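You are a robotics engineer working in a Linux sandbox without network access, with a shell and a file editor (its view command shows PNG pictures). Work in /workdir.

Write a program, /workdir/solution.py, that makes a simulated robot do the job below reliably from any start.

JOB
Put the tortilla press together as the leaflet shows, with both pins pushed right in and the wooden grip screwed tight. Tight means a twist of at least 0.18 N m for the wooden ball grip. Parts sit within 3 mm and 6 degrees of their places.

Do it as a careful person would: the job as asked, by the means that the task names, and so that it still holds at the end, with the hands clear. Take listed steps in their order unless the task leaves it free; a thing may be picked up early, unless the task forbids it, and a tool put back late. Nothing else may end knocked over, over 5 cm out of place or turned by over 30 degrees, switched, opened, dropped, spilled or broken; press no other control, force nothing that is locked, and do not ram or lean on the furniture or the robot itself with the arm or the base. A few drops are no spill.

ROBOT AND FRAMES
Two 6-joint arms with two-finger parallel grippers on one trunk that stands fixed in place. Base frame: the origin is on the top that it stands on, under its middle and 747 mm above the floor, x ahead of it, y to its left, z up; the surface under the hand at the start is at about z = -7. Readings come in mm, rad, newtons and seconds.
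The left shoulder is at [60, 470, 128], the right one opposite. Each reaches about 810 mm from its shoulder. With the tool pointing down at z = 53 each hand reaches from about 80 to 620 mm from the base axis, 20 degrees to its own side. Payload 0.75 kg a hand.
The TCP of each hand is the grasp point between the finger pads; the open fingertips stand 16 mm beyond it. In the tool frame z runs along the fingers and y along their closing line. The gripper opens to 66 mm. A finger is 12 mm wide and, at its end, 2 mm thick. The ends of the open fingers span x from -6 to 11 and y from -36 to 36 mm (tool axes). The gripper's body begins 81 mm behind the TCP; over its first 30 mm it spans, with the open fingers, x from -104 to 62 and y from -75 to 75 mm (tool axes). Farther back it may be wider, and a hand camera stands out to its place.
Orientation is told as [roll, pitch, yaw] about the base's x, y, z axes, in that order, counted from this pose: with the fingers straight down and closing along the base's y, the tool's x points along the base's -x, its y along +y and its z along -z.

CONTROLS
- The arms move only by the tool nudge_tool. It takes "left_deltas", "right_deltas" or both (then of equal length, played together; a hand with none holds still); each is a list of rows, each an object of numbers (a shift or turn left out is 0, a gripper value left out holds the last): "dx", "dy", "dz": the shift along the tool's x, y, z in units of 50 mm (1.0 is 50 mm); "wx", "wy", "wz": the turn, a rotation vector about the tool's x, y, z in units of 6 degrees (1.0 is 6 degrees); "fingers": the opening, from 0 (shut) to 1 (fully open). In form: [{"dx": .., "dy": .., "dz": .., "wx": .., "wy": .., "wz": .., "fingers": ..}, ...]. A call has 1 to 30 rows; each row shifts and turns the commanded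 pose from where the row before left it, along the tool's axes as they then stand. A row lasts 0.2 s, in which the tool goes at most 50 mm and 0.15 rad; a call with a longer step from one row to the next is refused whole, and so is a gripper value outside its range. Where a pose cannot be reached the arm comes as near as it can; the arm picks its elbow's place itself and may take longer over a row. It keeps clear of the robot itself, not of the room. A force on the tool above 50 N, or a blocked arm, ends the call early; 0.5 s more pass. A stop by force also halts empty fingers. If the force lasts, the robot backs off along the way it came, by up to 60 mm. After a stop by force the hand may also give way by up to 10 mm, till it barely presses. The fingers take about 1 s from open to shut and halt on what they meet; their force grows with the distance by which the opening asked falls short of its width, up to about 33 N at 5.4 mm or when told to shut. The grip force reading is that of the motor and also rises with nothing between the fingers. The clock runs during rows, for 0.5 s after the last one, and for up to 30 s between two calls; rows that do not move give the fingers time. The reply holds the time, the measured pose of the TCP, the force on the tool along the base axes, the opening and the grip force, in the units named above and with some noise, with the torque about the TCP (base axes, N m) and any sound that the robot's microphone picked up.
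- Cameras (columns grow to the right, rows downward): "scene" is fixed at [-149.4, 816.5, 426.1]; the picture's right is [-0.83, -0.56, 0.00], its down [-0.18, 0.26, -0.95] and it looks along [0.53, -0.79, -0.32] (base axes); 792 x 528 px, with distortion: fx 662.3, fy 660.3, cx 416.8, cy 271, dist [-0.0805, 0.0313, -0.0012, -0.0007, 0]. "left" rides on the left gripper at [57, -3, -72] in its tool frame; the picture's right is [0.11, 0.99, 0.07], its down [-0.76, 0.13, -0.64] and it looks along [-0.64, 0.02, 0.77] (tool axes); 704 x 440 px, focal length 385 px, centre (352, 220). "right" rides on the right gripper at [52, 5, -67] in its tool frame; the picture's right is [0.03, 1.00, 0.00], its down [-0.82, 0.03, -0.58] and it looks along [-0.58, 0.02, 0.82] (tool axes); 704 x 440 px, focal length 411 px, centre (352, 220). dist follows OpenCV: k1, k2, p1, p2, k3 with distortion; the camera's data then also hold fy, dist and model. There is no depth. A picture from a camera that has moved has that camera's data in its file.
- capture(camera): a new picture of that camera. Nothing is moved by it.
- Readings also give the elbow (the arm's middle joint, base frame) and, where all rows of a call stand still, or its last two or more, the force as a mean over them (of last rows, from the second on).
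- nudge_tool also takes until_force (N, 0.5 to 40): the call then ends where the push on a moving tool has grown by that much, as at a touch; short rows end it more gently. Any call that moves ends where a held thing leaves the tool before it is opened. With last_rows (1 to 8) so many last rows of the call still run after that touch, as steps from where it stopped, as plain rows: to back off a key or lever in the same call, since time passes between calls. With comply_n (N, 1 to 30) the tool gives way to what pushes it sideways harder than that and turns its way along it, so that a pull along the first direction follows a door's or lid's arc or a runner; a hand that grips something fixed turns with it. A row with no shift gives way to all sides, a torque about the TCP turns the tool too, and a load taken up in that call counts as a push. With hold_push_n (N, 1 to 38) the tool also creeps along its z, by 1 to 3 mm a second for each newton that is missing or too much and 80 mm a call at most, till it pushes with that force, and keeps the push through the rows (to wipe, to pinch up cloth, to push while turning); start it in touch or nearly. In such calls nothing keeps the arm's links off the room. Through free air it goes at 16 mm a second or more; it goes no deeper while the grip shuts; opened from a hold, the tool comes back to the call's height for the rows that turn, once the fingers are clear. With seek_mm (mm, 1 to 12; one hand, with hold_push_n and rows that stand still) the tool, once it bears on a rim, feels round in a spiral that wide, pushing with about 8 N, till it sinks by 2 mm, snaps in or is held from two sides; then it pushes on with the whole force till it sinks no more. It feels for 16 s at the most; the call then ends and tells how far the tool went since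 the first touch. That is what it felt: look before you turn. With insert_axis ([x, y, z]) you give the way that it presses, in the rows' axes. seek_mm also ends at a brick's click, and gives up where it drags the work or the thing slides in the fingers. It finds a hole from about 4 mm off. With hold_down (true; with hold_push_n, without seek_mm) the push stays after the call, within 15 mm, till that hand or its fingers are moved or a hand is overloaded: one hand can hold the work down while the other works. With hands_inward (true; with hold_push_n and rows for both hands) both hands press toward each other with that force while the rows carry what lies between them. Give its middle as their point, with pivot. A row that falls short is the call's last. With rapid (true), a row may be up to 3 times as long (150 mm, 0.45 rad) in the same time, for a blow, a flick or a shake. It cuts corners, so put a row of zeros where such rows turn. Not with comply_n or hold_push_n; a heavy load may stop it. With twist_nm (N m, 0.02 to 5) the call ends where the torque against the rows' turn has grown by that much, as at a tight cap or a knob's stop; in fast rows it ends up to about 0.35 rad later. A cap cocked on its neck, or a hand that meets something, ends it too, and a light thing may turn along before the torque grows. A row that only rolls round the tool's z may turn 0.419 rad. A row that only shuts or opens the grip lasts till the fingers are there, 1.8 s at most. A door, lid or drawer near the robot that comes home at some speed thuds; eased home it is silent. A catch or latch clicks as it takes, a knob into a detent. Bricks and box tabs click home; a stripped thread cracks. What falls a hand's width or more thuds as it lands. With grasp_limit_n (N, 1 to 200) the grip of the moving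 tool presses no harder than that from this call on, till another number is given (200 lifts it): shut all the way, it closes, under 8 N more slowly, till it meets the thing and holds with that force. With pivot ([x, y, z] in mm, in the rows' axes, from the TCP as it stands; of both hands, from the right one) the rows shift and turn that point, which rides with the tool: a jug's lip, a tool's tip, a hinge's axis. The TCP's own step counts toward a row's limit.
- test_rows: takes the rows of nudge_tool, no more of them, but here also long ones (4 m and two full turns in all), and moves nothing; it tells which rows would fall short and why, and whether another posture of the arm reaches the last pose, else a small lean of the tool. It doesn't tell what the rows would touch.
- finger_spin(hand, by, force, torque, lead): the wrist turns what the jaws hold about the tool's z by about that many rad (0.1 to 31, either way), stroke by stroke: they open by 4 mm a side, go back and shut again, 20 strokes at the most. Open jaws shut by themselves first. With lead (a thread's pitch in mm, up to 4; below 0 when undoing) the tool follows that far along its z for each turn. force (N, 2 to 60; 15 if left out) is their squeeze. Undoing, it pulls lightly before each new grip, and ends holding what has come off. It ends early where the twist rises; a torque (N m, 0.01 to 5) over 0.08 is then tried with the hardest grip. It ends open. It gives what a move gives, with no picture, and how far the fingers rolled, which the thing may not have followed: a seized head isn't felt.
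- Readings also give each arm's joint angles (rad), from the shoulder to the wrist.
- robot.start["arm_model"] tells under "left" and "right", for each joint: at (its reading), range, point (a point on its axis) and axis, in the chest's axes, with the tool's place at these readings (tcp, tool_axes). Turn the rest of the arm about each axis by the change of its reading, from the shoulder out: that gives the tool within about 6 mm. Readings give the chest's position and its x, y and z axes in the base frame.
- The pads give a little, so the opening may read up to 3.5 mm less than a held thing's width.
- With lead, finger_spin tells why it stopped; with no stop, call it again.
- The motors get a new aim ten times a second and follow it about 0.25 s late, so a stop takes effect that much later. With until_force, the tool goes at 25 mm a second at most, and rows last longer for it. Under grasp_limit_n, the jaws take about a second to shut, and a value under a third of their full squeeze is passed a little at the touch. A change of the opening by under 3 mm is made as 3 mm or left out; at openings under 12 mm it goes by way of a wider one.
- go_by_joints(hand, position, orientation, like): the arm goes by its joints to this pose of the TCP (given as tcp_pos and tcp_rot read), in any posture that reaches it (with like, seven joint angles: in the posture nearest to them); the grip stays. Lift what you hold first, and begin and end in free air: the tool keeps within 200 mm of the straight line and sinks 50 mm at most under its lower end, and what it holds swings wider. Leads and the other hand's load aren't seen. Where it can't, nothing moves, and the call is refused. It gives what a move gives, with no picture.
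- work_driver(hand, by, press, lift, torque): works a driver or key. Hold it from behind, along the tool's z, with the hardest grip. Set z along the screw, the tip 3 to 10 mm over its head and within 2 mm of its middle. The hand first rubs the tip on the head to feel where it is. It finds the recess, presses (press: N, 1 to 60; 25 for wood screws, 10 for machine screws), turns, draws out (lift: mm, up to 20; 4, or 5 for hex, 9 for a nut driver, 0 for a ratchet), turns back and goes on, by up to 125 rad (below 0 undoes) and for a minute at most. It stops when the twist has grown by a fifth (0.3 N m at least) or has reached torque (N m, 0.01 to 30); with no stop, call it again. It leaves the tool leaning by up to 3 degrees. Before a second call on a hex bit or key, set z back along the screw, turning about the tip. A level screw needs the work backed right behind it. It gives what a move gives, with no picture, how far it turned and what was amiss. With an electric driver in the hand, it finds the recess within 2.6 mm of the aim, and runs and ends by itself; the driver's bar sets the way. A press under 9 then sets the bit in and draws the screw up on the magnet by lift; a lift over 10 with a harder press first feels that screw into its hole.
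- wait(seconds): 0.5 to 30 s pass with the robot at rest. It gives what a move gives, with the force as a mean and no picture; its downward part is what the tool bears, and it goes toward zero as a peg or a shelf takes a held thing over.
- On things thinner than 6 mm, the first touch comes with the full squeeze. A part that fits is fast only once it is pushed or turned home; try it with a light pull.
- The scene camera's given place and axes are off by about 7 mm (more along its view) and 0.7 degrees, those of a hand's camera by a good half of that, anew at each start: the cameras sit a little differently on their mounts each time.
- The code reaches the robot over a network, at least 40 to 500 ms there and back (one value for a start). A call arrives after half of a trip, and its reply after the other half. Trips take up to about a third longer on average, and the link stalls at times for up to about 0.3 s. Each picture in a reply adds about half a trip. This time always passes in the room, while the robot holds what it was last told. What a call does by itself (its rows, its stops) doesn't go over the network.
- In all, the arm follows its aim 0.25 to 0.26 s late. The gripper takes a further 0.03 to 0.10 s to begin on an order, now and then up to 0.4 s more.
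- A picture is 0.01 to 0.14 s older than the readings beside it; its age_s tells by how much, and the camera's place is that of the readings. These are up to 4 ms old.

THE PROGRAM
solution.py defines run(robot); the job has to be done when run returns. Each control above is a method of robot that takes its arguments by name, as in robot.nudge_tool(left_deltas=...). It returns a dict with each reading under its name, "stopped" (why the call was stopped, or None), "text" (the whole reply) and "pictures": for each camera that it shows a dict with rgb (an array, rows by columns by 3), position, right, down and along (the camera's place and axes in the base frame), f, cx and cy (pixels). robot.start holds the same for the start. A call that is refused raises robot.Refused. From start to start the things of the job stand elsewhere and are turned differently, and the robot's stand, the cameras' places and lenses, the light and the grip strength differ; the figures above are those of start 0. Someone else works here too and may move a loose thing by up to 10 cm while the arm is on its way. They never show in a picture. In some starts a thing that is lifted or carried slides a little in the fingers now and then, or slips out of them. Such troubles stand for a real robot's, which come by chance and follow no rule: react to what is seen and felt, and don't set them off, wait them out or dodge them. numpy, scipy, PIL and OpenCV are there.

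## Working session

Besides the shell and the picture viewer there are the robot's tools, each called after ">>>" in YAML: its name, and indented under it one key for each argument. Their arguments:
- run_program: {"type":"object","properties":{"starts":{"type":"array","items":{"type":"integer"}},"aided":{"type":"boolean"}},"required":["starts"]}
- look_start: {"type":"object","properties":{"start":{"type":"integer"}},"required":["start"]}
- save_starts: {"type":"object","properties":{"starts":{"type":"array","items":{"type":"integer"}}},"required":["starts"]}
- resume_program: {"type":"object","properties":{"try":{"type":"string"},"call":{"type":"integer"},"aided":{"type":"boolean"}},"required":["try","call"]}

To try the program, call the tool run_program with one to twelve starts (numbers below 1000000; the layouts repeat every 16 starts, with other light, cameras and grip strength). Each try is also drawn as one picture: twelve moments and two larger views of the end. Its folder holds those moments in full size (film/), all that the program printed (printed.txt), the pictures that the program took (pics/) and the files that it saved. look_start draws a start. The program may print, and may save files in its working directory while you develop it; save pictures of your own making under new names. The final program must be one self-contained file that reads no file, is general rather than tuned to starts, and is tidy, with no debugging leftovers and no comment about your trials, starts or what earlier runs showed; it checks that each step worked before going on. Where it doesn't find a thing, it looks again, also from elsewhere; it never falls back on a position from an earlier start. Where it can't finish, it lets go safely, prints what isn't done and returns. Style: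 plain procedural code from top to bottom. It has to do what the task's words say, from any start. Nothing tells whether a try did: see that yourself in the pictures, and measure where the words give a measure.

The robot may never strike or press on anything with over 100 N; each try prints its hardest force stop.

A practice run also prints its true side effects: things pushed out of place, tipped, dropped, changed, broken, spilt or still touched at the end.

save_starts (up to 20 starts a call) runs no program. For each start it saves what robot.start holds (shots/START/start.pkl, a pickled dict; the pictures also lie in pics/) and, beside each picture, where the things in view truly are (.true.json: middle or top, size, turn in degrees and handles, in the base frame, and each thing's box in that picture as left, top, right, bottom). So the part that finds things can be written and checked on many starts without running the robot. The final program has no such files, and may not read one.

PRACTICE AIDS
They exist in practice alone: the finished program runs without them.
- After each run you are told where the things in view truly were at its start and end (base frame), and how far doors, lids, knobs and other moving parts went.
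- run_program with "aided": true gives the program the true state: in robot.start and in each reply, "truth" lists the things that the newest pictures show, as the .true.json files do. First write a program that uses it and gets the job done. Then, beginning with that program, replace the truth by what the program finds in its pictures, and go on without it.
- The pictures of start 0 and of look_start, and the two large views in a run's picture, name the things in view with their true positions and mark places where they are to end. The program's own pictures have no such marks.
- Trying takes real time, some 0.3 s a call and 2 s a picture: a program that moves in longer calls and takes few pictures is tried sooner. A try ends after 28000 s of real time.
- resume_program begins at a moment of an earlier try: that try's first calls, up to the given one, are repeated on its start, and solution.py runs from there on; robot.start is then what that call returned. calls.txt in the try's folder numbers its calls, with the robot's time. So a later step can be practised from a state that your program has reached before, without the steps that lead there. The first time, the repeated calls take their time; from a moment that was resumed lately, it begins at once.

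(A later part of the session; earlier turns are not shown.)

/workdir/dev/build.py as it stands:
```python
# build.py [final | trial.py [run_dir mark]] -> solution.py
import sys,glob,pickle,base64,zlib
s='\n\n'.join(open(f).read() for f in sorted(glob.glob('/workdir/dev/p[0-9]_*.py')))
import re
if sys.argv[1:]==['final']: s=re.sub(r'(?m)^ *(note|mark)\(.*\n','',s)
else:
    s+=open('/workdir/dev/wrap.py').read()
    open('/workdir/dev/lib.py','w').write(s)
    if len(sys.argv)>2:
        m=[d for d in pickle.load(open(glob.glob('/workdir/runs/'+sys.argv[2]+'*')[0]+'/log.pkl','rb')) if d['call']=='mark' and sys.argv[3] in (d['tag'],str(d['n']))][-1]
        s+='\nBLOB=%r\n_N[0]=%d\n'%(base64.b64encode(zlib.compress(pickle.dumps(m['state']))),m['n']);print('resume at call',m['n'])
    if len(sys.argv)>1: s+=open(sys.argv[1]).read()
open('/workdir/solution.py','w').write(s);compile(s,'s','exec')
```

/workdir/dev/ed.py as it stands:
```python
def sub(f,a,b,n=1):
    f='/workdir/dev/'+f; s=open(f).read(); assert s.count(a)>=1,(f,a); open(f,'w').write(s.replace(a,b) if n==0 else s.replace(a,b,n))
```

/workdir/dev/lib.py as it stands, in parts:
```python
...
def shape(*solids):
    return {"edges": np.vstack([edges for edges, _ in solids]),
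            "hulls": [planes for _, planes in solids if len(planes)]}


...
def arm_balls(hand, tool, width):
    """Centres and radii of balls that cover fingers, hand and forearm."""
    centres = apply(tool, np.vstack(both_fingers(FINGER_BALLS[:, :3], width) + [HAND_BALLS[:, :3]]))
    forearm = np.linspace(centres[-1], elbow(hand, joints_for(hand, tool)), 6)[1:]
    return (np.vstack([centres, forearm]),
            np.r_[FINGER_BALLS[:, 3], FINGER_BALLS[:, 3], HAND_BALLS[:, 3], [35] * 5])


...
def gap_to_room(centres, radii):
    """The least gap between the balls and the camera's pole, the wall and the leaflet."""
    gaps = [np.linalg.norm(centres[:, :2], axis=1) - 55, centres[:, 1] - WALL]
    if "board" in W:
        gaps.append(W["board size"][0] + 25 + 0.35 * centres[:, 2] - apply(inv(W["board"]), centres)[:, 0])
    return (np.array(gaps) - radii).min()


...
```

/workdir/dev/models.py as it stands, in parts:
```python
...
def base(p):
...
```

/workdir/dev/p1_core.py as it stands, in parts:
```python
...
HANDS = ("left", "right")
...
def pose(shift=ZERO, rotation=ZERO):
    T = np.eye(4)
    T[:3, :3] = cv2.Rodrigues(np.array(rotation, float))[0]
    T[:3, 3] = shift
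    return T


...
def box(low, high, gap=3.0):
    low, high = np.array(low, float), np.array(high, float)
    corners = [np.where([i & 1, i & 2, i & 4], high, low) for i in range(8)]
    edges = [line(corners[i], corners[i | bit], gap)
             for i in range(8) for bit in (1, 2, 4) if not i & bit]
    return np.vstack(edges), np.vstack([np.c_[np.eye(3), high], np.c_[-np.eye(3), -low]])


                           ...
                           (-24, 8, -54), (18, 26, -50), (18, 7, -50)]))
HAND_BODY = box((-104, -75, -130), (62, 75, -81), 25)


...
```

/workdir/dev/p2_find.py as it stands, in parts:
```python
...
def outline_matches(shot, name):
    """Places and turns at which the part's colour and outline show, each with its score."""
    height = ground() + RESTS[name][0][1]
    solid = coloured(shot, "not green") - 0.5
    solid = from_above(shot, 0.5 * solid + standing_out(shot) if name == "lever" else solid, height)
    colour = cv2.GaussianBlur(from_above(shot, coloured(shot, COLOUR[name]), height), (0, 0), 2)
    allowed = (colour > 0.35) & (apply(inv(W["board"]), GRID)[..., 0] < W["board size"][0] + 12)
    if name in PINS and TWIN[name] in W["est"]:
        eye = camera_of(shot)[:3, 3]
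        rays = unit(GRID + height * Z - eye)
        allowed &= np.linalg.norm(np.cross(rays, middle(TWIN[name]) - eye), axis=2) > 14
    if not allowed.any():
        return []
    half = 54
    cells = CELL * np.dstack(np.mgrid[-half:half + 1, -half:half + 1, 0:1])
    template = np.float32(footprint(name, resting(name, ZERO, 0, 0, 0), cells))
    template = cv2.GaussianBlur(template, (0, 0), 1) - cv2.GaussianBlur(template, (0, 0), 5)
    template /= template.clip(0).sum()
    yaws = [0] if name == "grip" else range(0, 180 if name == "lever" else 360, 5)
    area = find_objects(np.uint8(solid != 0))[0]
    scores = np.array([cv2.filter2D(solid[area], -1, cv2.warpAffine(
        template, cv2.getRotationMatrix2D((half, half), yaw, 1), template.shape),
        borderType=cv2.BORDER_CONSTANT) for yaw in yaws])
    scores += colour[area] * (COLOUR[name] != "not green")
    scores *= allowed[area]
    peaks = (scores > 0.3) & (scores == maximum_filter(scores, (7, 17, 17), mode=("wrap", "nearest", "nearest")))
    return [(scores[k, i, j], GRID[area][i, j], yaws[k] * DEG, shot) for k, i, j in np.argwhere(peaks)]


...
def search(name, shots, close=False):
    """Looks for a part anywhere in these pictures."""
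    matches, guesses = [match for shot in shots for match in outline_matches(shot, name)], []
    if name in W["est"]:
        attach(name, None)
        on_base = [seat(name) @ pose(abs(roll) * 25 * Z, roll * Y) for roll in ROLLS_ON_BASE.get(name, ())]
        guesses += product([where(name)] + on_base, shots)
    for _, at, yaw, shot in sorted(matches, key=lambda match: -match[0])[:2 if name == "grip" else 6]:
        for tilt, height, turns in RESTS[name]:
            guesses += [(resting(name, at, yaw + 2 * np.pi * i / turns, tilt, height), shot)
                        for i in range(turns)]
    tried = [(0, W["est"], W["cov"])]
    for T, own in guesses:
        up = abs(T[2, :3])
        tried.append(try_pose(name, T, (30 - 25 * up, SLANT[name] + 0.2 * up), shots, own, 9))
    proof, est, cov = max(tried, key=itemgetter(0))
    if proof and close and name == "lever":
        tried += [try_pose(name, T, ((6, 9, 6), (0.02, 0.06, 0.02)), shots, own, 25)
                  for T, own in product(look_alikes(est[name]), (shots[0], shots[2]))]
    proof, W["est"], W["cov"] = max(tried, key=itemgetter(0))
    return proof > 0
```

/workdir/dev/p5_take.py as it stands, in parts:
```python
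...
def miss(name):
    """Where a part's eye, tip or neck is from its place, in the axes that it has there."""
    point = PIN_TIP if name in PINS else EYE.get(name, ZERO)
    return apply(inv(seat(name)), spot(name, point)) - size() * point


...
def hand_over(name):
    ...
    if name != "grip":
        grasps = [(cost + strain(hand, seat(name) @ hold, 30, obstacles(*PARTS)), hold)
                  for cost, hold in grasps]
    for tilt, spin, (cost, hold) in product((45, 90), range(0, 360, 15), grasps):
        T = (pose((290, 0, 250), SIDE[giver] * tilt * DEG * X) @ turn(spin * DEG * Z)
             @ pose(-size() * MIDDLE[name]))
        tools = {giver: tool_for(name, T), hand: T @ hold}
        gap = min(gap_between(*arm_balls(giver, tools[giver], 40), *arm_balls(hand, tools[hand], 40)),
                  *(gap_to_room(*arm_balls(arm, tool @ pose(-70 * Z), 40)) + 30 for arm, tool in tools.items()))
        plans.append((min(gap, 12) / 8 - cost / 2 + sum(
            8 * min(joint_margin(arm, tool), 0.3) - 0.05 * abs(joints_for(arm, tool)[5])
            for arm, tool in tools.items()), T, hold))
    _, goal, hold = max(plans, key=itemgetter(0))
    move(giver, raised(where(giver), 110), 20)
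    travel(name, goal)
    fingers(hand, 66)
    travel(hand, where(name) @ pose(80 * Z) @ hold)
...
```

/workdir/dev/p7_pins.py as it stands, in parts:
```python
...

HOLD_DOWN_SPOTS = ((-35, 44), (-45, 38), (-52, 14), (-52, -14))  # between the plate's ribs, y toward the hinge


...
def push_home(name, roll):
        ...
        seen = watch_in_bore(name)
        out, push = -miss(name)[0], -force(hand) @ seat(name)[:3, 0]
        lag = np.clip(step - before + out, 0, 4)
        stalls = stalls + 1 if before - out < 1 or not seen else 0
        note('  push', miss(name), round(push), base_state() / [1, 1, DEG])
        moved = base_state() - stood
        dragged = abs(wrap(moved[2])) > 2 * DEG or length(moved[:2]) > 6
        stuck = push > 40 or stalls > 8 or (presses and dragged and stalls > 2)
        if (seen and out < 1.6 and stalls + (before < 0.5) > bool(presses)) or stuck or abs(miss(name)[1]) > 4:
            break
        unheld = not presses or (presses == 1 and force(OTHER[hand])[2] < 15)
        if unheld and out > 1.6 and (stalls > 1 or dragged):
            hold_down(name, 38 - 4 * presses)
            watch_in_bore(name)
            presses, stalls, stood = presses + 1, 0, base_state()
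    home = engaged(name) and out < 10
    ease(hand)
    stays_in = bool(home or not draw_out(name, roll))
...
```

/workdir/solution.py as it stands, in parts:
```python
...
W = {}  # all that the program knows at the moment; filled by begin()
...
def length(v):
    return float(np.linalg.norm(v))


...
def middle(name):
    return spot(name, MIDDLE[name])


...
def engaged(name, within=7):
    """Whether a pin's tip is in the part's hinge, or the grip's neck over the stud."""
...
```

```bash
cd /workdir/dev; grep -n -B3 -A3 'if not (engaged(part) or' p6_slide.py; python3 - <<'E'
from ed import sub
sub('p1_core.py','HAND_BODY = box((-104, -75, -130), (62, 75, -81), 25)\n','')
sub('p2_find.py','''    peaks = (scores > 0.3) & (scores == maximum_filter(scores, (7, 17, 17), mode=("wrap", "nearest", "nearest")))
''','''    highest = maximum_filter(scores, (7, 17, 17), mode=("wrap", "nearest", "nearest"))
    peaks = (scores > 0.3) & (scores == highest)
''')
sub('p2_find.py','proof, est, cov = max(tried','proof, est, _ = max(tried')
sub('p5_take.py','''                  *(gap_to_room(*arm_balls(arm, tool @ pose(-70 * Z), 40)) + 30 for arm, tool in tools.items()))''','''                  *(gap_to_room(*arm_balls(arm, tools[arm] @ pose(-70 * Z), 40)) + 30 for arm in HANDS))''')
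sub('p7_pins.py','''HOLD_DOWN_SPOTS = ((-35, 44), (-45, 38), (-52, 14), (-52, -14))  # between the plate's ribs, y toward the hinge
''','''# Where the free hand may press on the plate, between its ribs; y runs toward the pin's hinge.
HOLD_DOWN_SPOTS = ((-35, 44), (-45, 38), (-52, 14), (-52, -14))
''')
sub('p7_pins.py','''        if (seen and out < 1.6 and stalls + (before < 0.5) > bool(presses)) or stuck or abs(miss(name)[1]) > 4:
''','''        seated = seen and out < 1.6 and stalls + (before < 0.5) > bool(presses)
        if seated or stuck or abs(miss(name)[1]) > 4:
''')
E
```

```text
154-    the lever covers the last free ears, the steps after it count too. True if a hand had to move."""
155-    steps = [step for step in STEPS if step not in W["fitted"]]
156-    loose = [part for part in steps
157:             if not (engaged(part) or (part in W["est"] and length((middle(part) - middle("base"))[:2]) < 70))]
158-    for count in range(5):
159-        if all(awkwardness(base_state()[None], part_points(loose), step)[0] < 12 + 50 * engaged(name)
160-               for step in steps[:3 if name == "lever" else 1]):
```

```bash
cd /workdir/dev; python3 - <<'E'
from ed import sub
sub('p6_slide.py','''    loose = [part for part in steps
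             if not (engaged(part) or (part in W["est"] and length((middle(part) - middle("base"))[:2]) < 70))]
''','''    loose = [part for part in steps if not engaged(part)
             and not (part in W["est"] and length((middle(part) - middle("base"))[:2]) < 70)]
''')
E
python3 build.py; python3 build.py final; python3 lint.py; mkdir -p ../final1; cp p[0-9]_*.py ../solution.py ../final1/
```

```text
unused run
1958 lines
```

>>> run_program:
  starts: [300,301,302,303,304,305,306,307,308,309,310,311]

```text
start 300: the program ran to its end; ended at 1019 s after 567 calls; force stops 0; side effects: none; picture: runs/051_start300/film.png
truly, at the start (base frame, mm): tortilla press base middle [275.0, -2.0, 39.0], turned 5.0 degrees; press top plate middle [355.0, 244.0, 19.0], turned -6.0 degrees; hinge pin middle [288.0, -336.0, 15.0], turned -176.0 degrees; press lever middle [412.0, -130.0, 19.0], turned -8.0 degrees; hinge pin middle [343.0, -272.0, 16.0], turned 23.0 degrees; wooden ball grip middle [293.0, 379.0, 25.0], turned -1.0 degrees
truly, at the end (base frame, mm): tortilla press base middle [239.0, 63.0, 39.0], turned -92.0 degrees; press top plate middle [253.0, 61.0, 40.0], turned -92.0 degrees; hinge pin middle [138.0, 56.0, 62.0], turned -93.0 degrees; press lever middle [245.0, 62.0, 65.0], turned -93.0 degrees; hinge pin middle [339.0, 48.0, 36.0], turned -93.0 degrees; wooden ball grip middle [347.0, 57.0, 86.0], turned 120.0 degrees; green drying board middle [285.0, 34.0, 9.0], turned -96.0 degrees
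The tortilla press is put together.

start 301: the program ran to its end; ended at 1215 s after 610 calls; force stops 0; side effects: none; picture: runs/051_start301/film.png
truly, at the start (base frame, mm): tortilla press base middle [325.0, 74.0, 34.0], turned -82.0 degrees; press top plate middle [335.0, 297.0, 15.0], turned -128.0 degrees; hinge pin middle [322.0, -255.0, 12.0], turned 20.0 degrees; press lever middle [344.0, -106.0, 22.0], turned 85.0 degrees; hinge pin middle [413.0, -283.0, 12.0], turned 66.0 degrees; wooden ball grip middle [393.0, 427.0, 21.0], turned 179.0 degrees; green drying board middle [338.0, 58.0, 6.0], turned -91.0 degrees; tortilla press leaflet middle [609.0, 56.0, 126.0], turned -90.0 degrees
truly, at the end (base frame, mm): tortilla press base middle [310.0, 62.0, 34.0], turned -94.0 degrees; press top plate middle [323.0, 61.0, 35.0], turned -94.0 degrees; hinge pin middle [405.0, 44.0, 32.0], turned -94.0 degrees; press lever middle [316.0, 63.0, 60.0], turned -94.0 degrees; hinge pin middle [213.0, 59.0, 56.0], turned -94.0 degrees; wooden ball grip middle [414.0, 56.0, 79.0], turned -172.0 degrees; green drying board middle [338.0, 59.0, 6.0], turned -91.0 degrees
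Setback: the plate doesn't lie in its place.
The tortilla press is put together.

start 302: the program ran to its end; ended at 1031 s after 622 calls; force stops 0; side effects: none; picture: runs/051_start302/film.png
truly, at the start (base frame, mm): tortilla press base middle [316.0, -7.0, 34.0], turned -104.0 degrees; press top plate middle [406.0, 203.0, 14.0], turned 43.0 degrees; hinge pin middle [298.0, -248.0, 10.0], turned 18.0 degrees; press lever middle [348.0, -127.0, 21.0], turned -97.0 degrees; hinge pin middle [372.0, -312.0, 10.0], turned 133.0 degrees; wooden ball grip middle [465.0, 507.0, 10.0], turned -121.0 degrees
truly, at the end (base frame, mm): tortilla press base middle [303.0, -9.0, 34.0], turned -112.0 degrees; press top plate middle [317.0, -13.0, 35.0], turned -112.0 degrees; hinge pin middle [394.0, -57.0, 31.0], turned -112.0 degrees; press lever middle [309.0, -11.0, 61.0], turned -112.0 degrees; hinge pin middle [204.0, 19.0, 57.0], turned -111.0 degrees; wooden ball grip middle [405.0, -49.0, 82.0], turned -138.0 degrees; green drying board middle [335.0, 39.0, 4.0], turned -95.0 degrees
The tortilla press is put together.

start 303: the program ran to its end; ended at 1111 s after 643 calls; force stops 0; side effects: none; picture: runs/051_start303/film.png
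truly, at the start (base frame, mm): tortilla press base middle [248.0, -79.0, 34.0], turned -61.0 degrees; press top plate middle [242.0, 160.0, 15.0], turned 116.0 degrees; hinge pin middle [335.0, -366.0, 12.0], turned -136.0 degrees; press lever middle [289.0, -224.0, 20.0], turned -90.0 degrees; hinge pin middle [420.0, -307.0, 12.0], turned -25.0 degrees; wooden ball grip middle [281.0, 283.0, 21.0], turned -65.0 degrees; window sash middle [653.0, 548.0, 569.0], turned to 0.0 degrees (shut 0.0, open 80.0)
truly, at the end (base frame, mm): tortilla press base middle [226.0, 2.0, 34.0], turned -100.0 degrees; press top plate middle [240.0, -1.0, 34.0], turned -100.0 degrees; hinge pin middle [132.0, 8.0, 55.0], turned -99.0 degrees; press lever middle [231.0, 1.0, 58.0], turned -100.0 degrees; wooden ball grip middle [325.0, -15.0, 77.0], turned -147.0 degrees; green drying board middle [272.0, -77.0, 6.0], turned -80.0 degrees; tortilla press leaflet middle [539.0, -40.0, 127.0], turned -79.0 degrees
truly, parts that move: window sash turns from 0 (shut) to 80 (open) degrees: 0 at the start, 0 to 0 on the way, 0 at the end
Setback: the first pin is no longer where it was.
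Setback: the lever has slipped from the fingers.
The tortilla press is put together.

start 304: the program ran to its end; ended at 1033 s after 577 calls; force stops 0; side effects: none; picture: runs/051_start304/film.png
truly, at the start (base frame, mm): tortilla press base middle [298.0, -46.0, 34.0], turned -80.0 degrees; press top plate middle [251.0, 152.0, 15.0], turned 121.0 degrees; hinge pin middle [330.0, -316.0, 17.0], turned -80.0 degrees; press lever middle [335.0, -199.0, 22.0], turned 102.0 degrees; hinge pin middle [422.0, -388.0, 11.0], turned -157.0 degrees; wooden ball grip middle [351.0, 332.0, 20.0], turned -158.0 degrees
truly, at the end (base frame, mm): tortilla press base middle [268.0, 23.0, 34.0], turned -102.0 degrees; press top plate middle [281.0, 19.0, 34.0], turned -102.0 degrees; hinge pin middle [171.0, 32.0, 56.0], turned -101.0 degrees; press lever middle [274.0, 22.0, 59.0], turned -102.0 degrees; hinge pin middle [361.0, -8.0, 31.0], turned -102.0 degrees; wooden ball grip middle [370.0, 1.0, 79.0], turned -54.0 degrees; green drying board middle [313.0, -43.0, 5.0], turned -80.0 degrees
The tortilla press is put together.

start 305: the program ran to its end; ended at 965 s after 607 calls; force stops 0; side effects: none; picture: runs/051_start305/film.png
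truly, at the start (base frame, mm): tortilla press base middle [342.0, 61.0, 35.0], turned -89.0 degrees; press top plate middle [329.0, 295.0, 16.0], turned -134.0 degrees; hinge pin middle [370.0, -180.0, 12.0], turned -102.0 degrees; press lever middle [360.0, -86.0, 22.0], turned -88.0 degrees; hinge pin middle [476.0, -208.0, 12.0], turned -14.0 degrees; wooden ball grip middle [470.0, 315.0, 21.0], turned 127.0 degrees; green drying board middle [352.0, 77.0, 6.0], turned -88.0 degrees; tortilla press leaflet middle [622.0, 91.0, 126.0], turned -88.0 degrees
truly, at the end (base frame, mm): tortilla press base middle [343.0, 101.0, 35.0], turned -102.0 degrees; press top plate middle [357.0, 98.0, 35.0], turned -103.0 degrees; hinge pin middle [437.0, 70.0, 32.0], turned -102.0 degrees; press lever middle [349.0, 100.0, 60.0], turned -102.0 degrees; hinge pin middle [245.0, 110.0, 57.0], turned -102.0 degrees; wooden ball grip middle [446.0, 80.0, 80.0], turned -57.0 degrees; green drying board middle [354.0, 79.0, 6.0], turned -88.0 degrees; tortilla press leaflet middle [622.0, 91.0, 126.0], turned -88.0 degrees
The tortilla press is put together.

start 306: the program ran to its end; ended at 1045 s after 628 calls; force stops 0; side effects: none; picture: runs/051_start306/film.png
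truly, at the start (base frame, mm): tortilla press base middle [255.0, 41.0, 40.0], turned -100.0 degrees; press top plate middle [318.0, 270.0, 21.0], turned 157.0 degrees; hinge pin middle [173.0, -305.0, 17.0], turned 46.0 degrees; press lever middle [256.0, -132.0, 26.0], turned -62.0 degrees; hinge pin middle [313.0, -301.0, 17.0], turned -2.0 degrees; wooden ball grip middle [414.0, 377.0, 26.0], turned -169.0 degrees; green drying board middle [264.0, 45.0, 11.0], turned -101.0 degrees; tortilla press leaflet middle [525.0, -15.0, 131.0], turned -102.0 degrees
truly, at the end (base frame, mm): tortilla press base middle [213.0, 70.0, 40.0], turned -109.0 degrees; press top plate middle [226.0, 66.0, 41.0], turned -109.0 degrees; hinge pin middle [116.0, 93.0, 63.0], turned -109.0 degrees; press lever middle [218.0, 69.0, 66.0], turned -109.0 degrees; hinge pin middle [303.0, 28.0, 37.0], turned -109.0 degrees; wooden ball grip middle [313.0, 37.0, 86.0], turned 154.0 degrees; green drying board middle [264.0, 46.0, 11.0], turned -101.0 degrees
Setback: the second pin doesn't go through its hinge.
Setback: the second pin is no longer where it was.
Setback: the first pin isn't right in.
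The tortilla press is put together.

start 307: the program ran to its end; ended at 1613 s after 984 calls; force stops 3, the hardest at 55 N; side effects: none; picture: runs/051_start307/film.png
truly, at the start (base frame, mm): tortilla press base middle [298.0, 19.0, 40.0], turned -122.0 degrees; press top plate middle [347.0, 230.0, 20.0], turned -166.0 degrees; hinge pin middle [233.0, -180.0, 17.0], turned 133.0 degrees; press lever middle [280.0, -108.0, 25.0], turned -123.0 degrees; hinge pin middle [337.0, -256.0, 17.0], turned -49.0 degrees; wooden ball grip middle [472.0, 235.0, 26.0], turned 23.0 degrees; tortilla press leaflet middle [579.0, -2.0, 130.0], turned -106.0 degrees
truly, at the end (base frame, mm): tortilla press base middle [261.0, 50.0, 40.0], turned -99.0 degrees; press top plate middle [275.0, 48.0, 41.0], turned -98.0 degrees; hinge pin middle [361.0, 24.0, 37.0], turned -99.0 degrees; press lever middle [267.0, 48.0, 68.0], turned -99.0 degrees; hinge pin middle [157.0, 54.0, 64.0], turned -99.0 degrees; wooden ball grip middle [371.0, 32.0, 89.0], turned -130.0 degrees; green drying board middle [293.0, 69.0, 10.0], turned -100.0 degrees
Setback: the first pin isn't right in.
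Setback: the second pin isn't right in.
Setback: the first pin isn't right in.
Setback: the second pin isn't right in.
Setback: the second pin has slipped from the fingers.
Setback: the second pin is no longer where it was.
Setback: the second pin is no longer where it was.
Setback: the second pin is no longer where it was.
Setback: the second pin is no longer where it was.
Setback: the second pin is no longer where it was.
The tortilla press is put together.

start 308: the program ran to its end; ended at 1191 s after 615 calls; force stops 0; side effects: none; picture: runs/051_start308/film.png
truly, at the start (base frame, mm): tortilla press base middle [314.0, 49.0, 42.0], turned -98.0 degrees; press top plate middle [385.0, 271.0, 22.0], turned -33.0 degrees; hinge pin middle [310.0, -323.0, 18.0], turned 162.0 degrees; press lever middle [328.0, -120.0, 28.0], turned 93.0 degrees; hinge pin middle [356.0, -279.0, 18.0], turned -140.0 degrees; wooden ball grip middle [425.0, 436.0, 27.0], turned -163.0 degrees; green drying board middle [320.0, 64.0, 11.0], turned -90.0 degrees; tortilla press leaflet middle [593.0, 85.0, 131.0], turned -89.0 degrees
truly, at the end (base frame, mm): tortilla press base middle [278.0, 50.0, 42.0], turned -98.0 degrees; press top plate middle [293.0, 48.0, 43.0], turned -97.0 degrees; hinge pin middle [381.0, 25.0, 39.0], turned -98.0 degrees; press lever middle [285.0, 50.0, 70.0], turned -97.0 degrees; hinge pin middle [174.0, 52.0, 66.0], turned -97.0 degrees; wooden ball grip middle [390.0, 36.0, 91.0], turned -133.0 degrees; green drying board middle [321.0, 67.0, 11.0], turned -90.0 degrees; tortilla press leaflet middle [593.0, 85.0, 131.0], turned -89.0 degrees
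Setback: the second pin is no longer where it was.
Setback: the second pin isn't right in.
The tortilla press is put together.

start 309: the program ran to its end; ended at 1164 s after 632 calls; force stops 0; side effects: none; picture: runs/051_start309/film.png
truly, at the start (base frame, mm): tortilla press base middle [249.0, -53.0, 37.0], turned -72.0 degrees; press top plate middle [214.0, 124.0, 19.0], turned -81.0 degrees; hinge pin middle [279.0, -341.0, 15.0], turned 9.0 degrees; press lever middle [307.0, -218.0, 25.0], turned 109.0 degrees; hinge pin middle [412.0, -383.0, 15.0], turned 49.0 degrees; wooden ball grip middle [205.0, 316.0, 24.0], turned 22.0 degrees; window sash middle [610.0, 599.0, 572.0], turned to 0.0 degrees (shut 0.0, open 80.0)
truly, at the end (base frame, mm): tortilla press base middle [220.0, 16.0, 37.0], turned -101.0 degrees; press top plate middle [234.0, 14.0, 38.0], turned -102.0 degrees; hinge pin middle [312.0, -14.0, 35.0], turned -102.0 degrees; press lever middle [226.0, 16.0, 63.0], turned -101.0 degrees; hinge pin middle [125.0, 25.0, 59.0], turned -100.0 degrees; wooden ball grip middle [321.0, -3.0, 82.0], turned -180.0 degrees; green drying board middle [256.0, -47.0, 9.0], turned -76.0 degrees
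truly, parts that move: window sash turns from 0 (shut) to 80 (open) degrees: 0 at the start, 0 to 0 on the way, 0 at the end
Setback: the plate has slipped from the fingers.
Setback: the first pin isn't right in.
Setback: the second pin isn't right in.
The tortilla press is put together.

start 310: the program ran to its end; ended at 1003 s after 546 calls; force stops 0; side effects: none; picture: runs/051_start310/film.png
truly, at the start (base frame, mm): tortilla press base middle [321.0, 101.0, 37.0], turned -77.0 degrees; press top plate middle [384.0, 275.0, 18.0], turned -81.0 degrees; hinge pin middle [311.0, -198.0, 25.0], turned 22.0 degrees; press lever middle [369.0, -94.0, 25.0], turned -100.0 degrees; hinge pin middle [432.0, -197.0, 14.0], turned -114.0 degrees; wooden ball grip middle [319.0, 429.0, 23.0], turned -123.0 degrees; green drying board middle [333.0, 81.0, 8.0], turned -89.0 degrees; tortilla press leaflet middle [600.0, 113.0, 128.0], turned -90.0 degrees
truly, at the end (base frame, mm): tortilla press base middle [287.0, 47.0, 37.0], turned -95.0 degrees; press top plate middle [302.0, 45.0, 38.0], turned -95.0 degrees; hinge pin middle [186.0, 45.0, 61.0], turned -96.0 degrees; press lever middle [294.0, 46.0, 64.0], turned -95.0 degrees; wooden ball grip middle [395.0, 37.0, 84.0], turned 23.0 degrees; green drying board middle [334.0, 82.0, 8.0], turned -89.0 degrees; tortilla press leaflet middle [600.0, 113.0, 128.0], turned -90.0 degrees
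The tortilla press is put together.

start 311: the program ran to its end; ended at 818 s after 493 calls; force stops 0; side effects: none; picture: runs/051_start311/film.png
truly, at the start (base frame, mm): tortilla press base middle [314.0, -23.0, 38.0], turned -80.0 degrees; press top plate middle [271.0, 191.0, 17.0], turned -125.0 degrees; hinge pin middle [389.0, -360.0, 13.0], turned 44.0 degrees; press lever middle [408.0, -178.0, 24.0], turned 119.0 degrees; hinge pin middle [467.0, -353.0, 13.0], turned 98.0 degrees
truly, at the end (base frame, mm): tortilla press base middle [297.0, 22.0, 38.0], turned -114.0 degrees; press top plate middle [311.0, 17.0, 39.0], turned -114.0 degrees; hinge pin middle [389.0, -31.0, 35.0], turned -114.0 degrees; press lever middle [302.0, 20.0, 66.0], turned -114.0 degrees; hinge pin middle [196.0, 54.0, 62.0], turned -114.0 degrees; wooden ball grip middle [400.0, -24.0, 87.0], turned -100.0 degrees; green drying board middle [319.0, -26.0, 6.0], turned -77.0 degrees; tortilla press leaflet middle [578.0, 59.0, 127.0], turned -76.0 degrees
The tortilla press is put together.
```

```bash
cd /workdir/runs/051_start307; ls . film; ls pics | wc -l; ls pics | tail -4; cat printed.txt | head -3; grep -v 'nudge_tool$\|capture$' calls.txt | head
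```

```text
.:
calls.txt
film
film.png
pics
printed.txt
solution.py

film:
00_0s.png
01_51s.png
02_106s.png
03_159s.png
04_228s.png
05_399s.png
06_550s.png
07_841s.png
08_987s.png
09_1155s.png
10_1427s.png
11_1613s.png
510
991_right.json
991_right.png
993_right.json
993_right.png
Setback: the first pin isn't right in.
Setback: the second pin isn't right in.
Setback: the first pin isn't right in.
```

View /workdir/runs/051_start307/film.png

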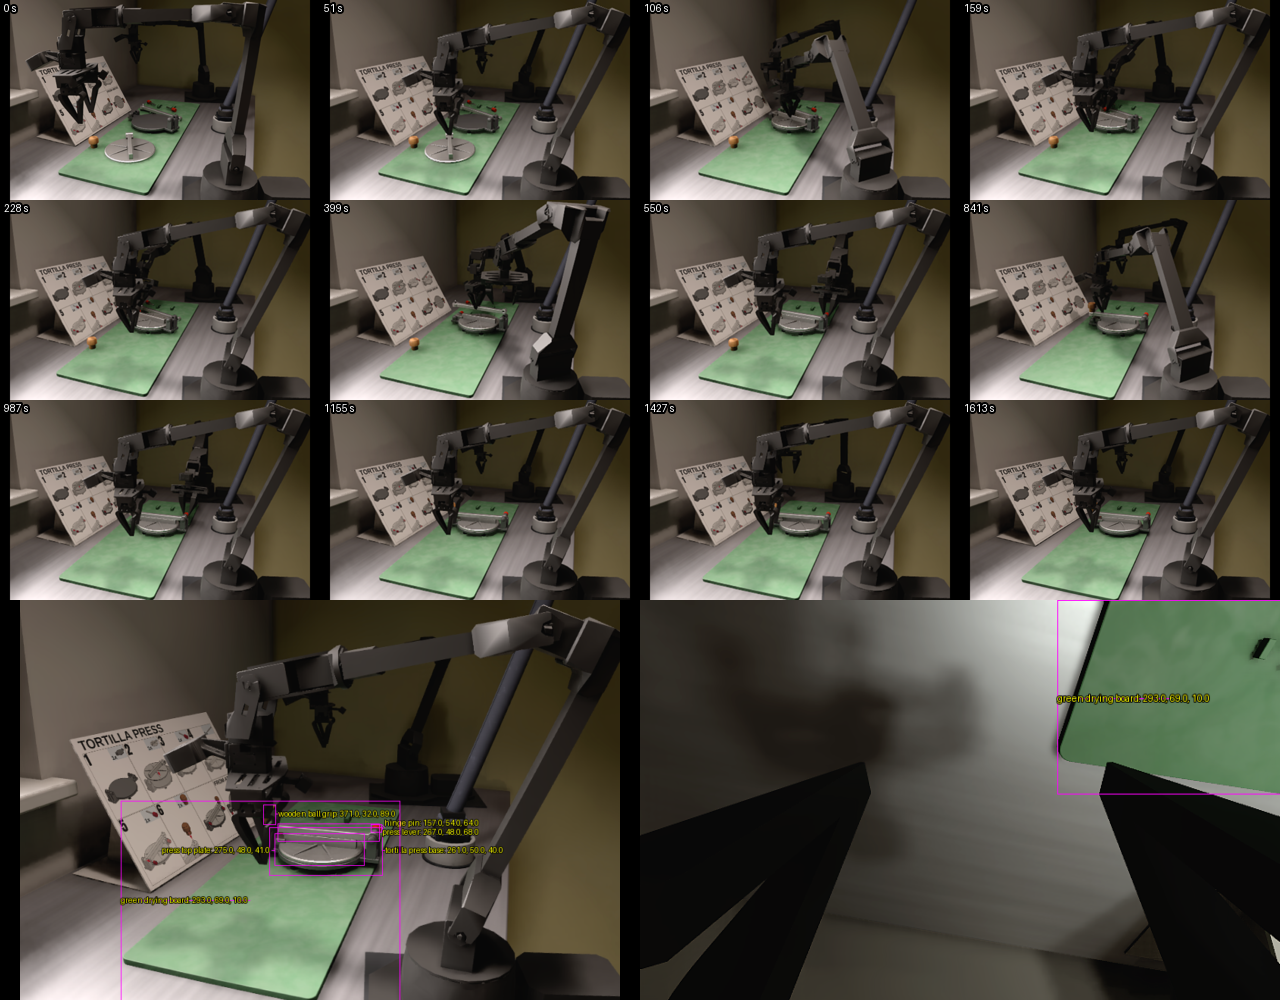

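```bash
cd /workdir/dev; cat > ends.py <<'E'
# ends.py < lines: start  base(x y z yaw) plate pin lever pin grip   ('-' for a missing one)
import sys,numpy as np
for l in sys.stdin:
    if not l.strip(): continue
    s,*p=l.split('|'); p=[np.array(list(map(float,q.split()))) if q.strip()!='-' else None for q in p]; b=p[0]; a=np.radians(b[3])
    R=np.array([[np.cos(a),np.sin(a),0],[-np.sin(a),np.cos(a),0],[0,0,1]])
    rel=lambda q:'      -      ' if q is None else '(%4.1f %6.1f %3.0f %2.0f°)'%(*R@(q[:3]-b[:3]),(q[3]-b[3]+180)%360-180)
    pins=sorted([p[2],p[4]],key=lambda q:0 if q is None else q[2])
    print(s,'plate',rel(p[1]),'lever',rel(p[3]),'pins',*map(rel,pins),'grip',rel(np.r_[p[5][:3],b[3]]))
E
python3 ends.py <<'E'
300|239 63 39 -92|253 61 40 -92|138 56 62 -93|245 62 65 -93|339 48 36 -93|347 57 86
301|310 62 34 -94|323 61 35 -94|405 44 32 -94|316 63 60 -94|213 59 56 -94|414 56 79
302|303 -9 34 -112|317 -13 35 -112|394 -57 31 -112|309 -11 61 -112|204 19 57 -111|405 -49 82
303|226 2 34 -100|240 -1 34 -100|132 8 55 -99|231 1 58 -100|-|325 -15 77
304|268 23 34 -102|281 19 34 -102|171 32 56 -101|274 22 59 -102|361 -8 31 -102|370 1 79
305|343 101 35 -102|357 98 35 -103|437 70 32 -102|349 100 60 -102|245 110 57 -102|446 80 80
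306|213 70 40 -109|226 66 41 -109|116 93 63 -109|218 69 66 -109|303 28 37 -109|313 37 86
307|261 50 40 -99|275 48 41 -98|361 24 37 -99|267 48 68 -99|157 54 64 -99|371 32 89
308|278 50 42 -98|293 48 43 -97|381 25 39 -98|285 50 70 -97|174 52 66 -97|390 36 91
309|220 16 37 -101|234 14 38 -102|312 -14 35 -102|226 16 63 -101|125 25 59 -100|321 -3 82
310|287 47 37 -95|302 45 38 -95|186 45 61 -96|294 46 64 -95|-|395 37 84
311|297 22 38 -114|311 17 39 -114|389 -31 35 -114|302 20 66 -114|196 54 62 -114|400 -24 87
E
cat > last.py <<'E'
import sys,glob,cv2,numpy as np,os
ims=[]
for r in sorted(glob.glob('/workdir/runs/%s*'%sys.argv[1])):
    f=sorted(glob.glob(r+'/pics/*.png'),key=lambda p:int(os.path.basename(p).split('_')[0]))[-2:]
    for p in f:
        im=cv2.imread(p)[::-1,::-1][140:440,170:530]; im=np.ascontiguousarray(cv2.resize(((im/255.)**.6*255).astype(np.uint8),(240,200),interpolation=cv2.INTER_AREA))
        cv2.putText(im,r[-3:],(3,14),0,.5,(0,255,255),1); ims.append(im)
while len(ims)%6: ims.append(ims[0]*0)
cv2.imwrite('/tmp/m.png',np.vstack([np.hstack(ims[i:i+6]) for i in range(0,len(ims),6)]))
E
python3 last.py 051
```

```text
300 plate ( 1.5   14.1   1  0°) lever ( 0.8    6.0  26 -1°) pins (11.5  100.5  -3 -1°) (10.5 -100.7  23 -1°) grip ( 2.2  108.1  47  0°)
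301 plate ( 0.1   13.0   1  0°) lever (-1.4    5.9  26  0°) pins (11.3   96.0  -2  0°) ( 9.8  -96.6  22  0°) grip (-1.3  104.2  45  0°)
302 plate (-1.5   14.5   1  0°) lever (-0.4    6.3  27  0°) pins (10.4  102.4  -3  0°) (11.1 -102.3  23  1°) grip (-1.1  109.6  48  0°)
303 plate ( 0.5   14.3   0  0°) lever ( 0.1    5.1  24  0°) pins       -       (10.4  -93.6  21  1°) grip (-0.4  100.4  43  0°)
304 plate ( 1.2   13.5   0  0°) lever (-0.3    6.1  25  0°) pins (11.0   97.4  -3  0°) (11.4  -96.8  22  1°) grip ( 0.3  104.3  45  0°)
305 plate ( 0.0   14.3   0 -1°) lever (-0.3    6.1  25  0°) pins (10.8   98.4  -3  0°) (11.6  -97.7  22  0°) grip (-0.9  105.1  45  0°)
306 plate (-0.5   13.6   1  0°) lever (-0.7    5.1  26  0°) pins (10.4   98.8  -3  0°) ( 9.8  -99.2  23  0°) grip (-1.4  105.3  46  0°)
307 plate (-0.2   14.1   1  1°) lever ( 1.0    6.2  28  0°) pins (10.0  102.8  -3  0°) (12.3 -103.3  24  0°) grip ( 0.6  111.5  49  0°)
308 plate (-0.1   15.1   1  1°) lever (-1.0    6.9  28  1°) pins (10.4  105.5  -3  0°) (12.5 -103.3  24  1°) grip (-1.7  112.9  49  0°)
309 plate (-0.7   14.1   1 -1°) lever (-1.1    5.9  26  0°) pins (11.9   96.0  -2 -1°) ( 9.3  -95.0  22  1°) grip (-0.6  102.8  45  0°)
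310 plate ( 0.7   15.1   1  0°) lever ( 0.4    7.1  27  0°) pins       -       (10.8 -100.4  24 -1°) grip ( 0.5  108.5  47  0°)
311 plate (-1.1   14.8   1  0°) lever (-0.2    5.4  28  0°) pins (11.0  105.6  -3  0°) (11.8 -105.3  24  0°) grip ( 0.1  112.8  49  0°)
```

View /tmp/m.png

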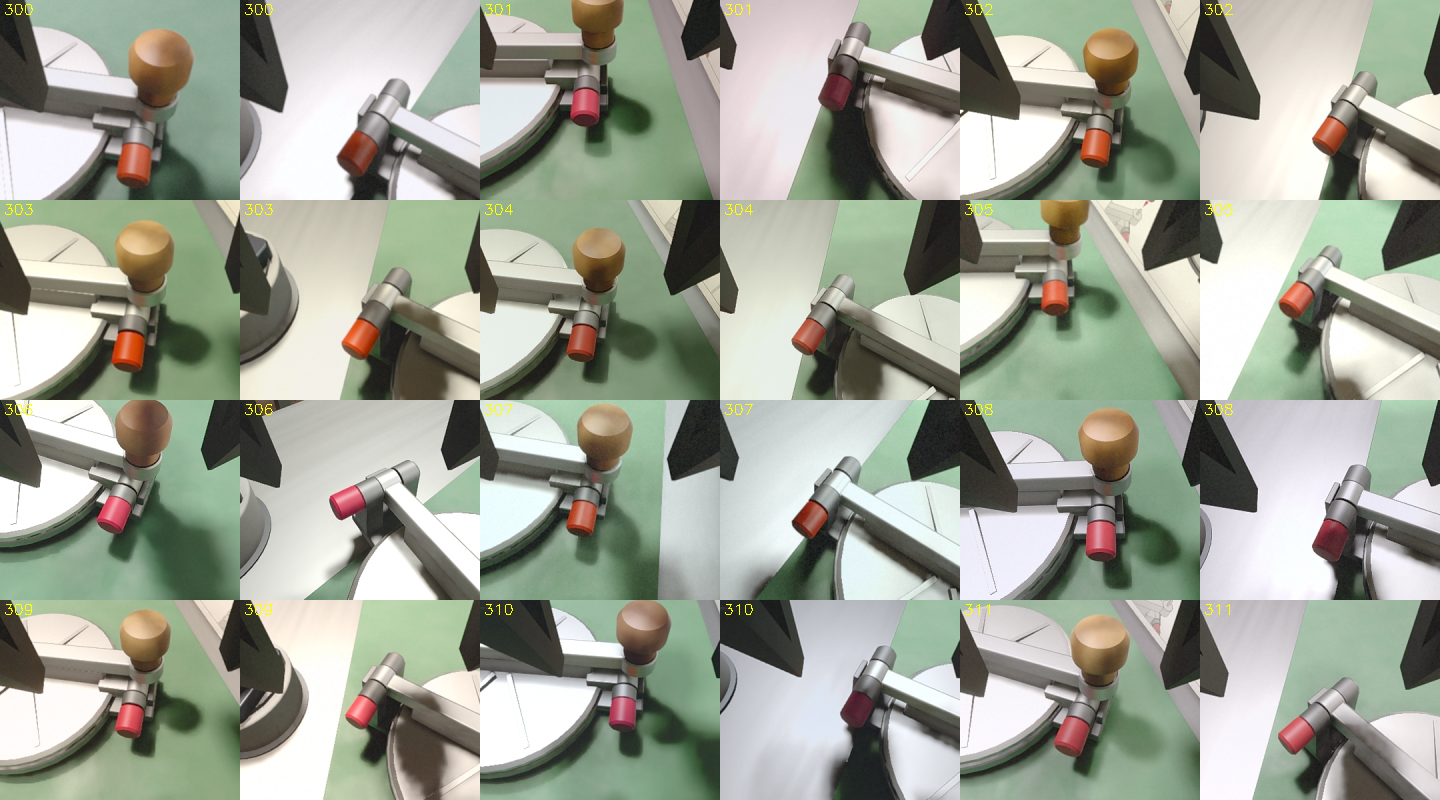

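```bash
cd /workdir/dev; cat > pm.py <<'E'
# pm.py run a-b [scale]: contact sheet of a run's own pictures
import sys,glob,cv2,numpy as np,os
r=glob.glob('/workdir/runs/%s*'%sys.argv[1])[0]; z=float(sys.argv[3]) if len(sys.argv)>3 else .25; ims=[]
for part in sys.argv[2].split(','):
  a,b=int(part.split('-')[0]),int(part.split('-')[-1])
  for p in sorted(glob.glob(r+'/pics/*.png'),key=lambda p:int(os.path.basename(p).split('_')[0])):
    n=os.path.basename(p)[:-4]
    if a<=int(n.split('_')[0])<=b:
        im=np.ascontiguousarray(cv2.resize(((cv2.imread(p)[::-1,::-1]/255.)**.6*255).astype(np.uint8),None,fx=z,fy=z,interpolation=cv2.INTER_AREA))
        cv2.putText(im,n[:n.index('_')+2],(3,14),0,.45,(0,255,255),1); ims.append(im)
c=min(len(ims),1450//ims[0].shape[1])
while len(ims)%c: ims.append(ims[0]*0)
cv2.imwrite('/tmp/m.png',np.vstack([np.hstack(ims[i:i+c]) for i in range(0,len(ims),c)]))
E
awk 'NR%40==0' ../runs/051_start307/calls.txt | tr '\n' ';' | sed 's/ s nudge_tool//g; s/ s capture//g'; python3 pm.py 051_start307 690-860 .25
```

```text
40 80.2;80 133.1;120 170.3;160 224.3;200 301.1;240 388.5;280 430.6;320 483.5;360 543.2;400 607.5;440 678.7;480 724.5;520 794.3;560 849.0;600 916.1;640 982.8;680 1062.9;720 1136.7;760 1215.0;800 1267.5;840 1340.7;880 1434.9;920 1514.4;960 1573.7;
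```

View /tmp/m.png

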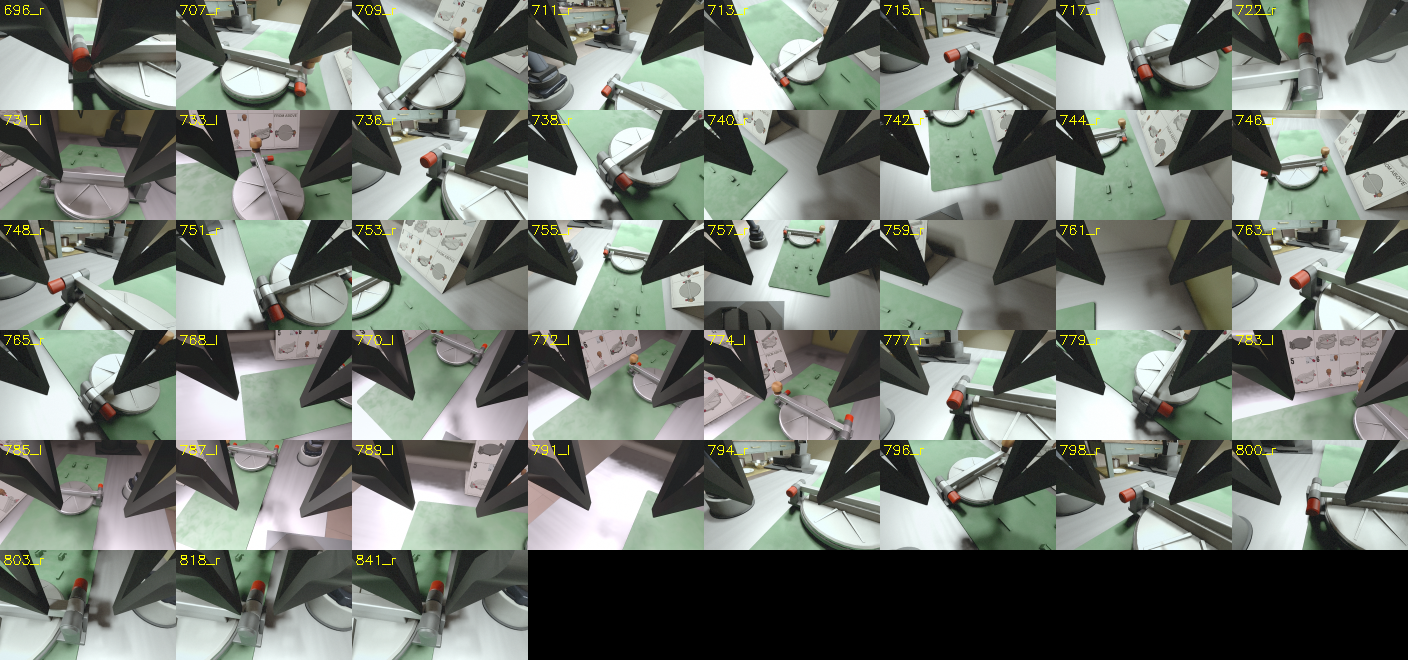

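```bash
cd /workdir/dev; python3 pm.py 051_start307 655-700 .5; sed -n 684,702p ../runs/051_start307/calls.txt | tr '\n' ';'
```

```text
684 1073.5 s capture;685 1077.2 s nudge_tool;686 1077.3 s capture;687 1082.8 s nudge_tool;688 1082.9 s capture;689 1085.2 s nudge_tool;690 1085.2 s capture;691 1087.0 s nudge_tool;692 1087.0 s capture;693 1088.8 s nudge_tool;694 1088.9 s capture;695 1093.1 s nudge_tool;696 1093.2 s capture;697 1096.9 s nudge_tool;698 1097.0 s capture;699 1101.1 s nudge_tool;700 1101.2 s capture;701 1104.1 s nudge_tool;702 1104.2 s capture;
```

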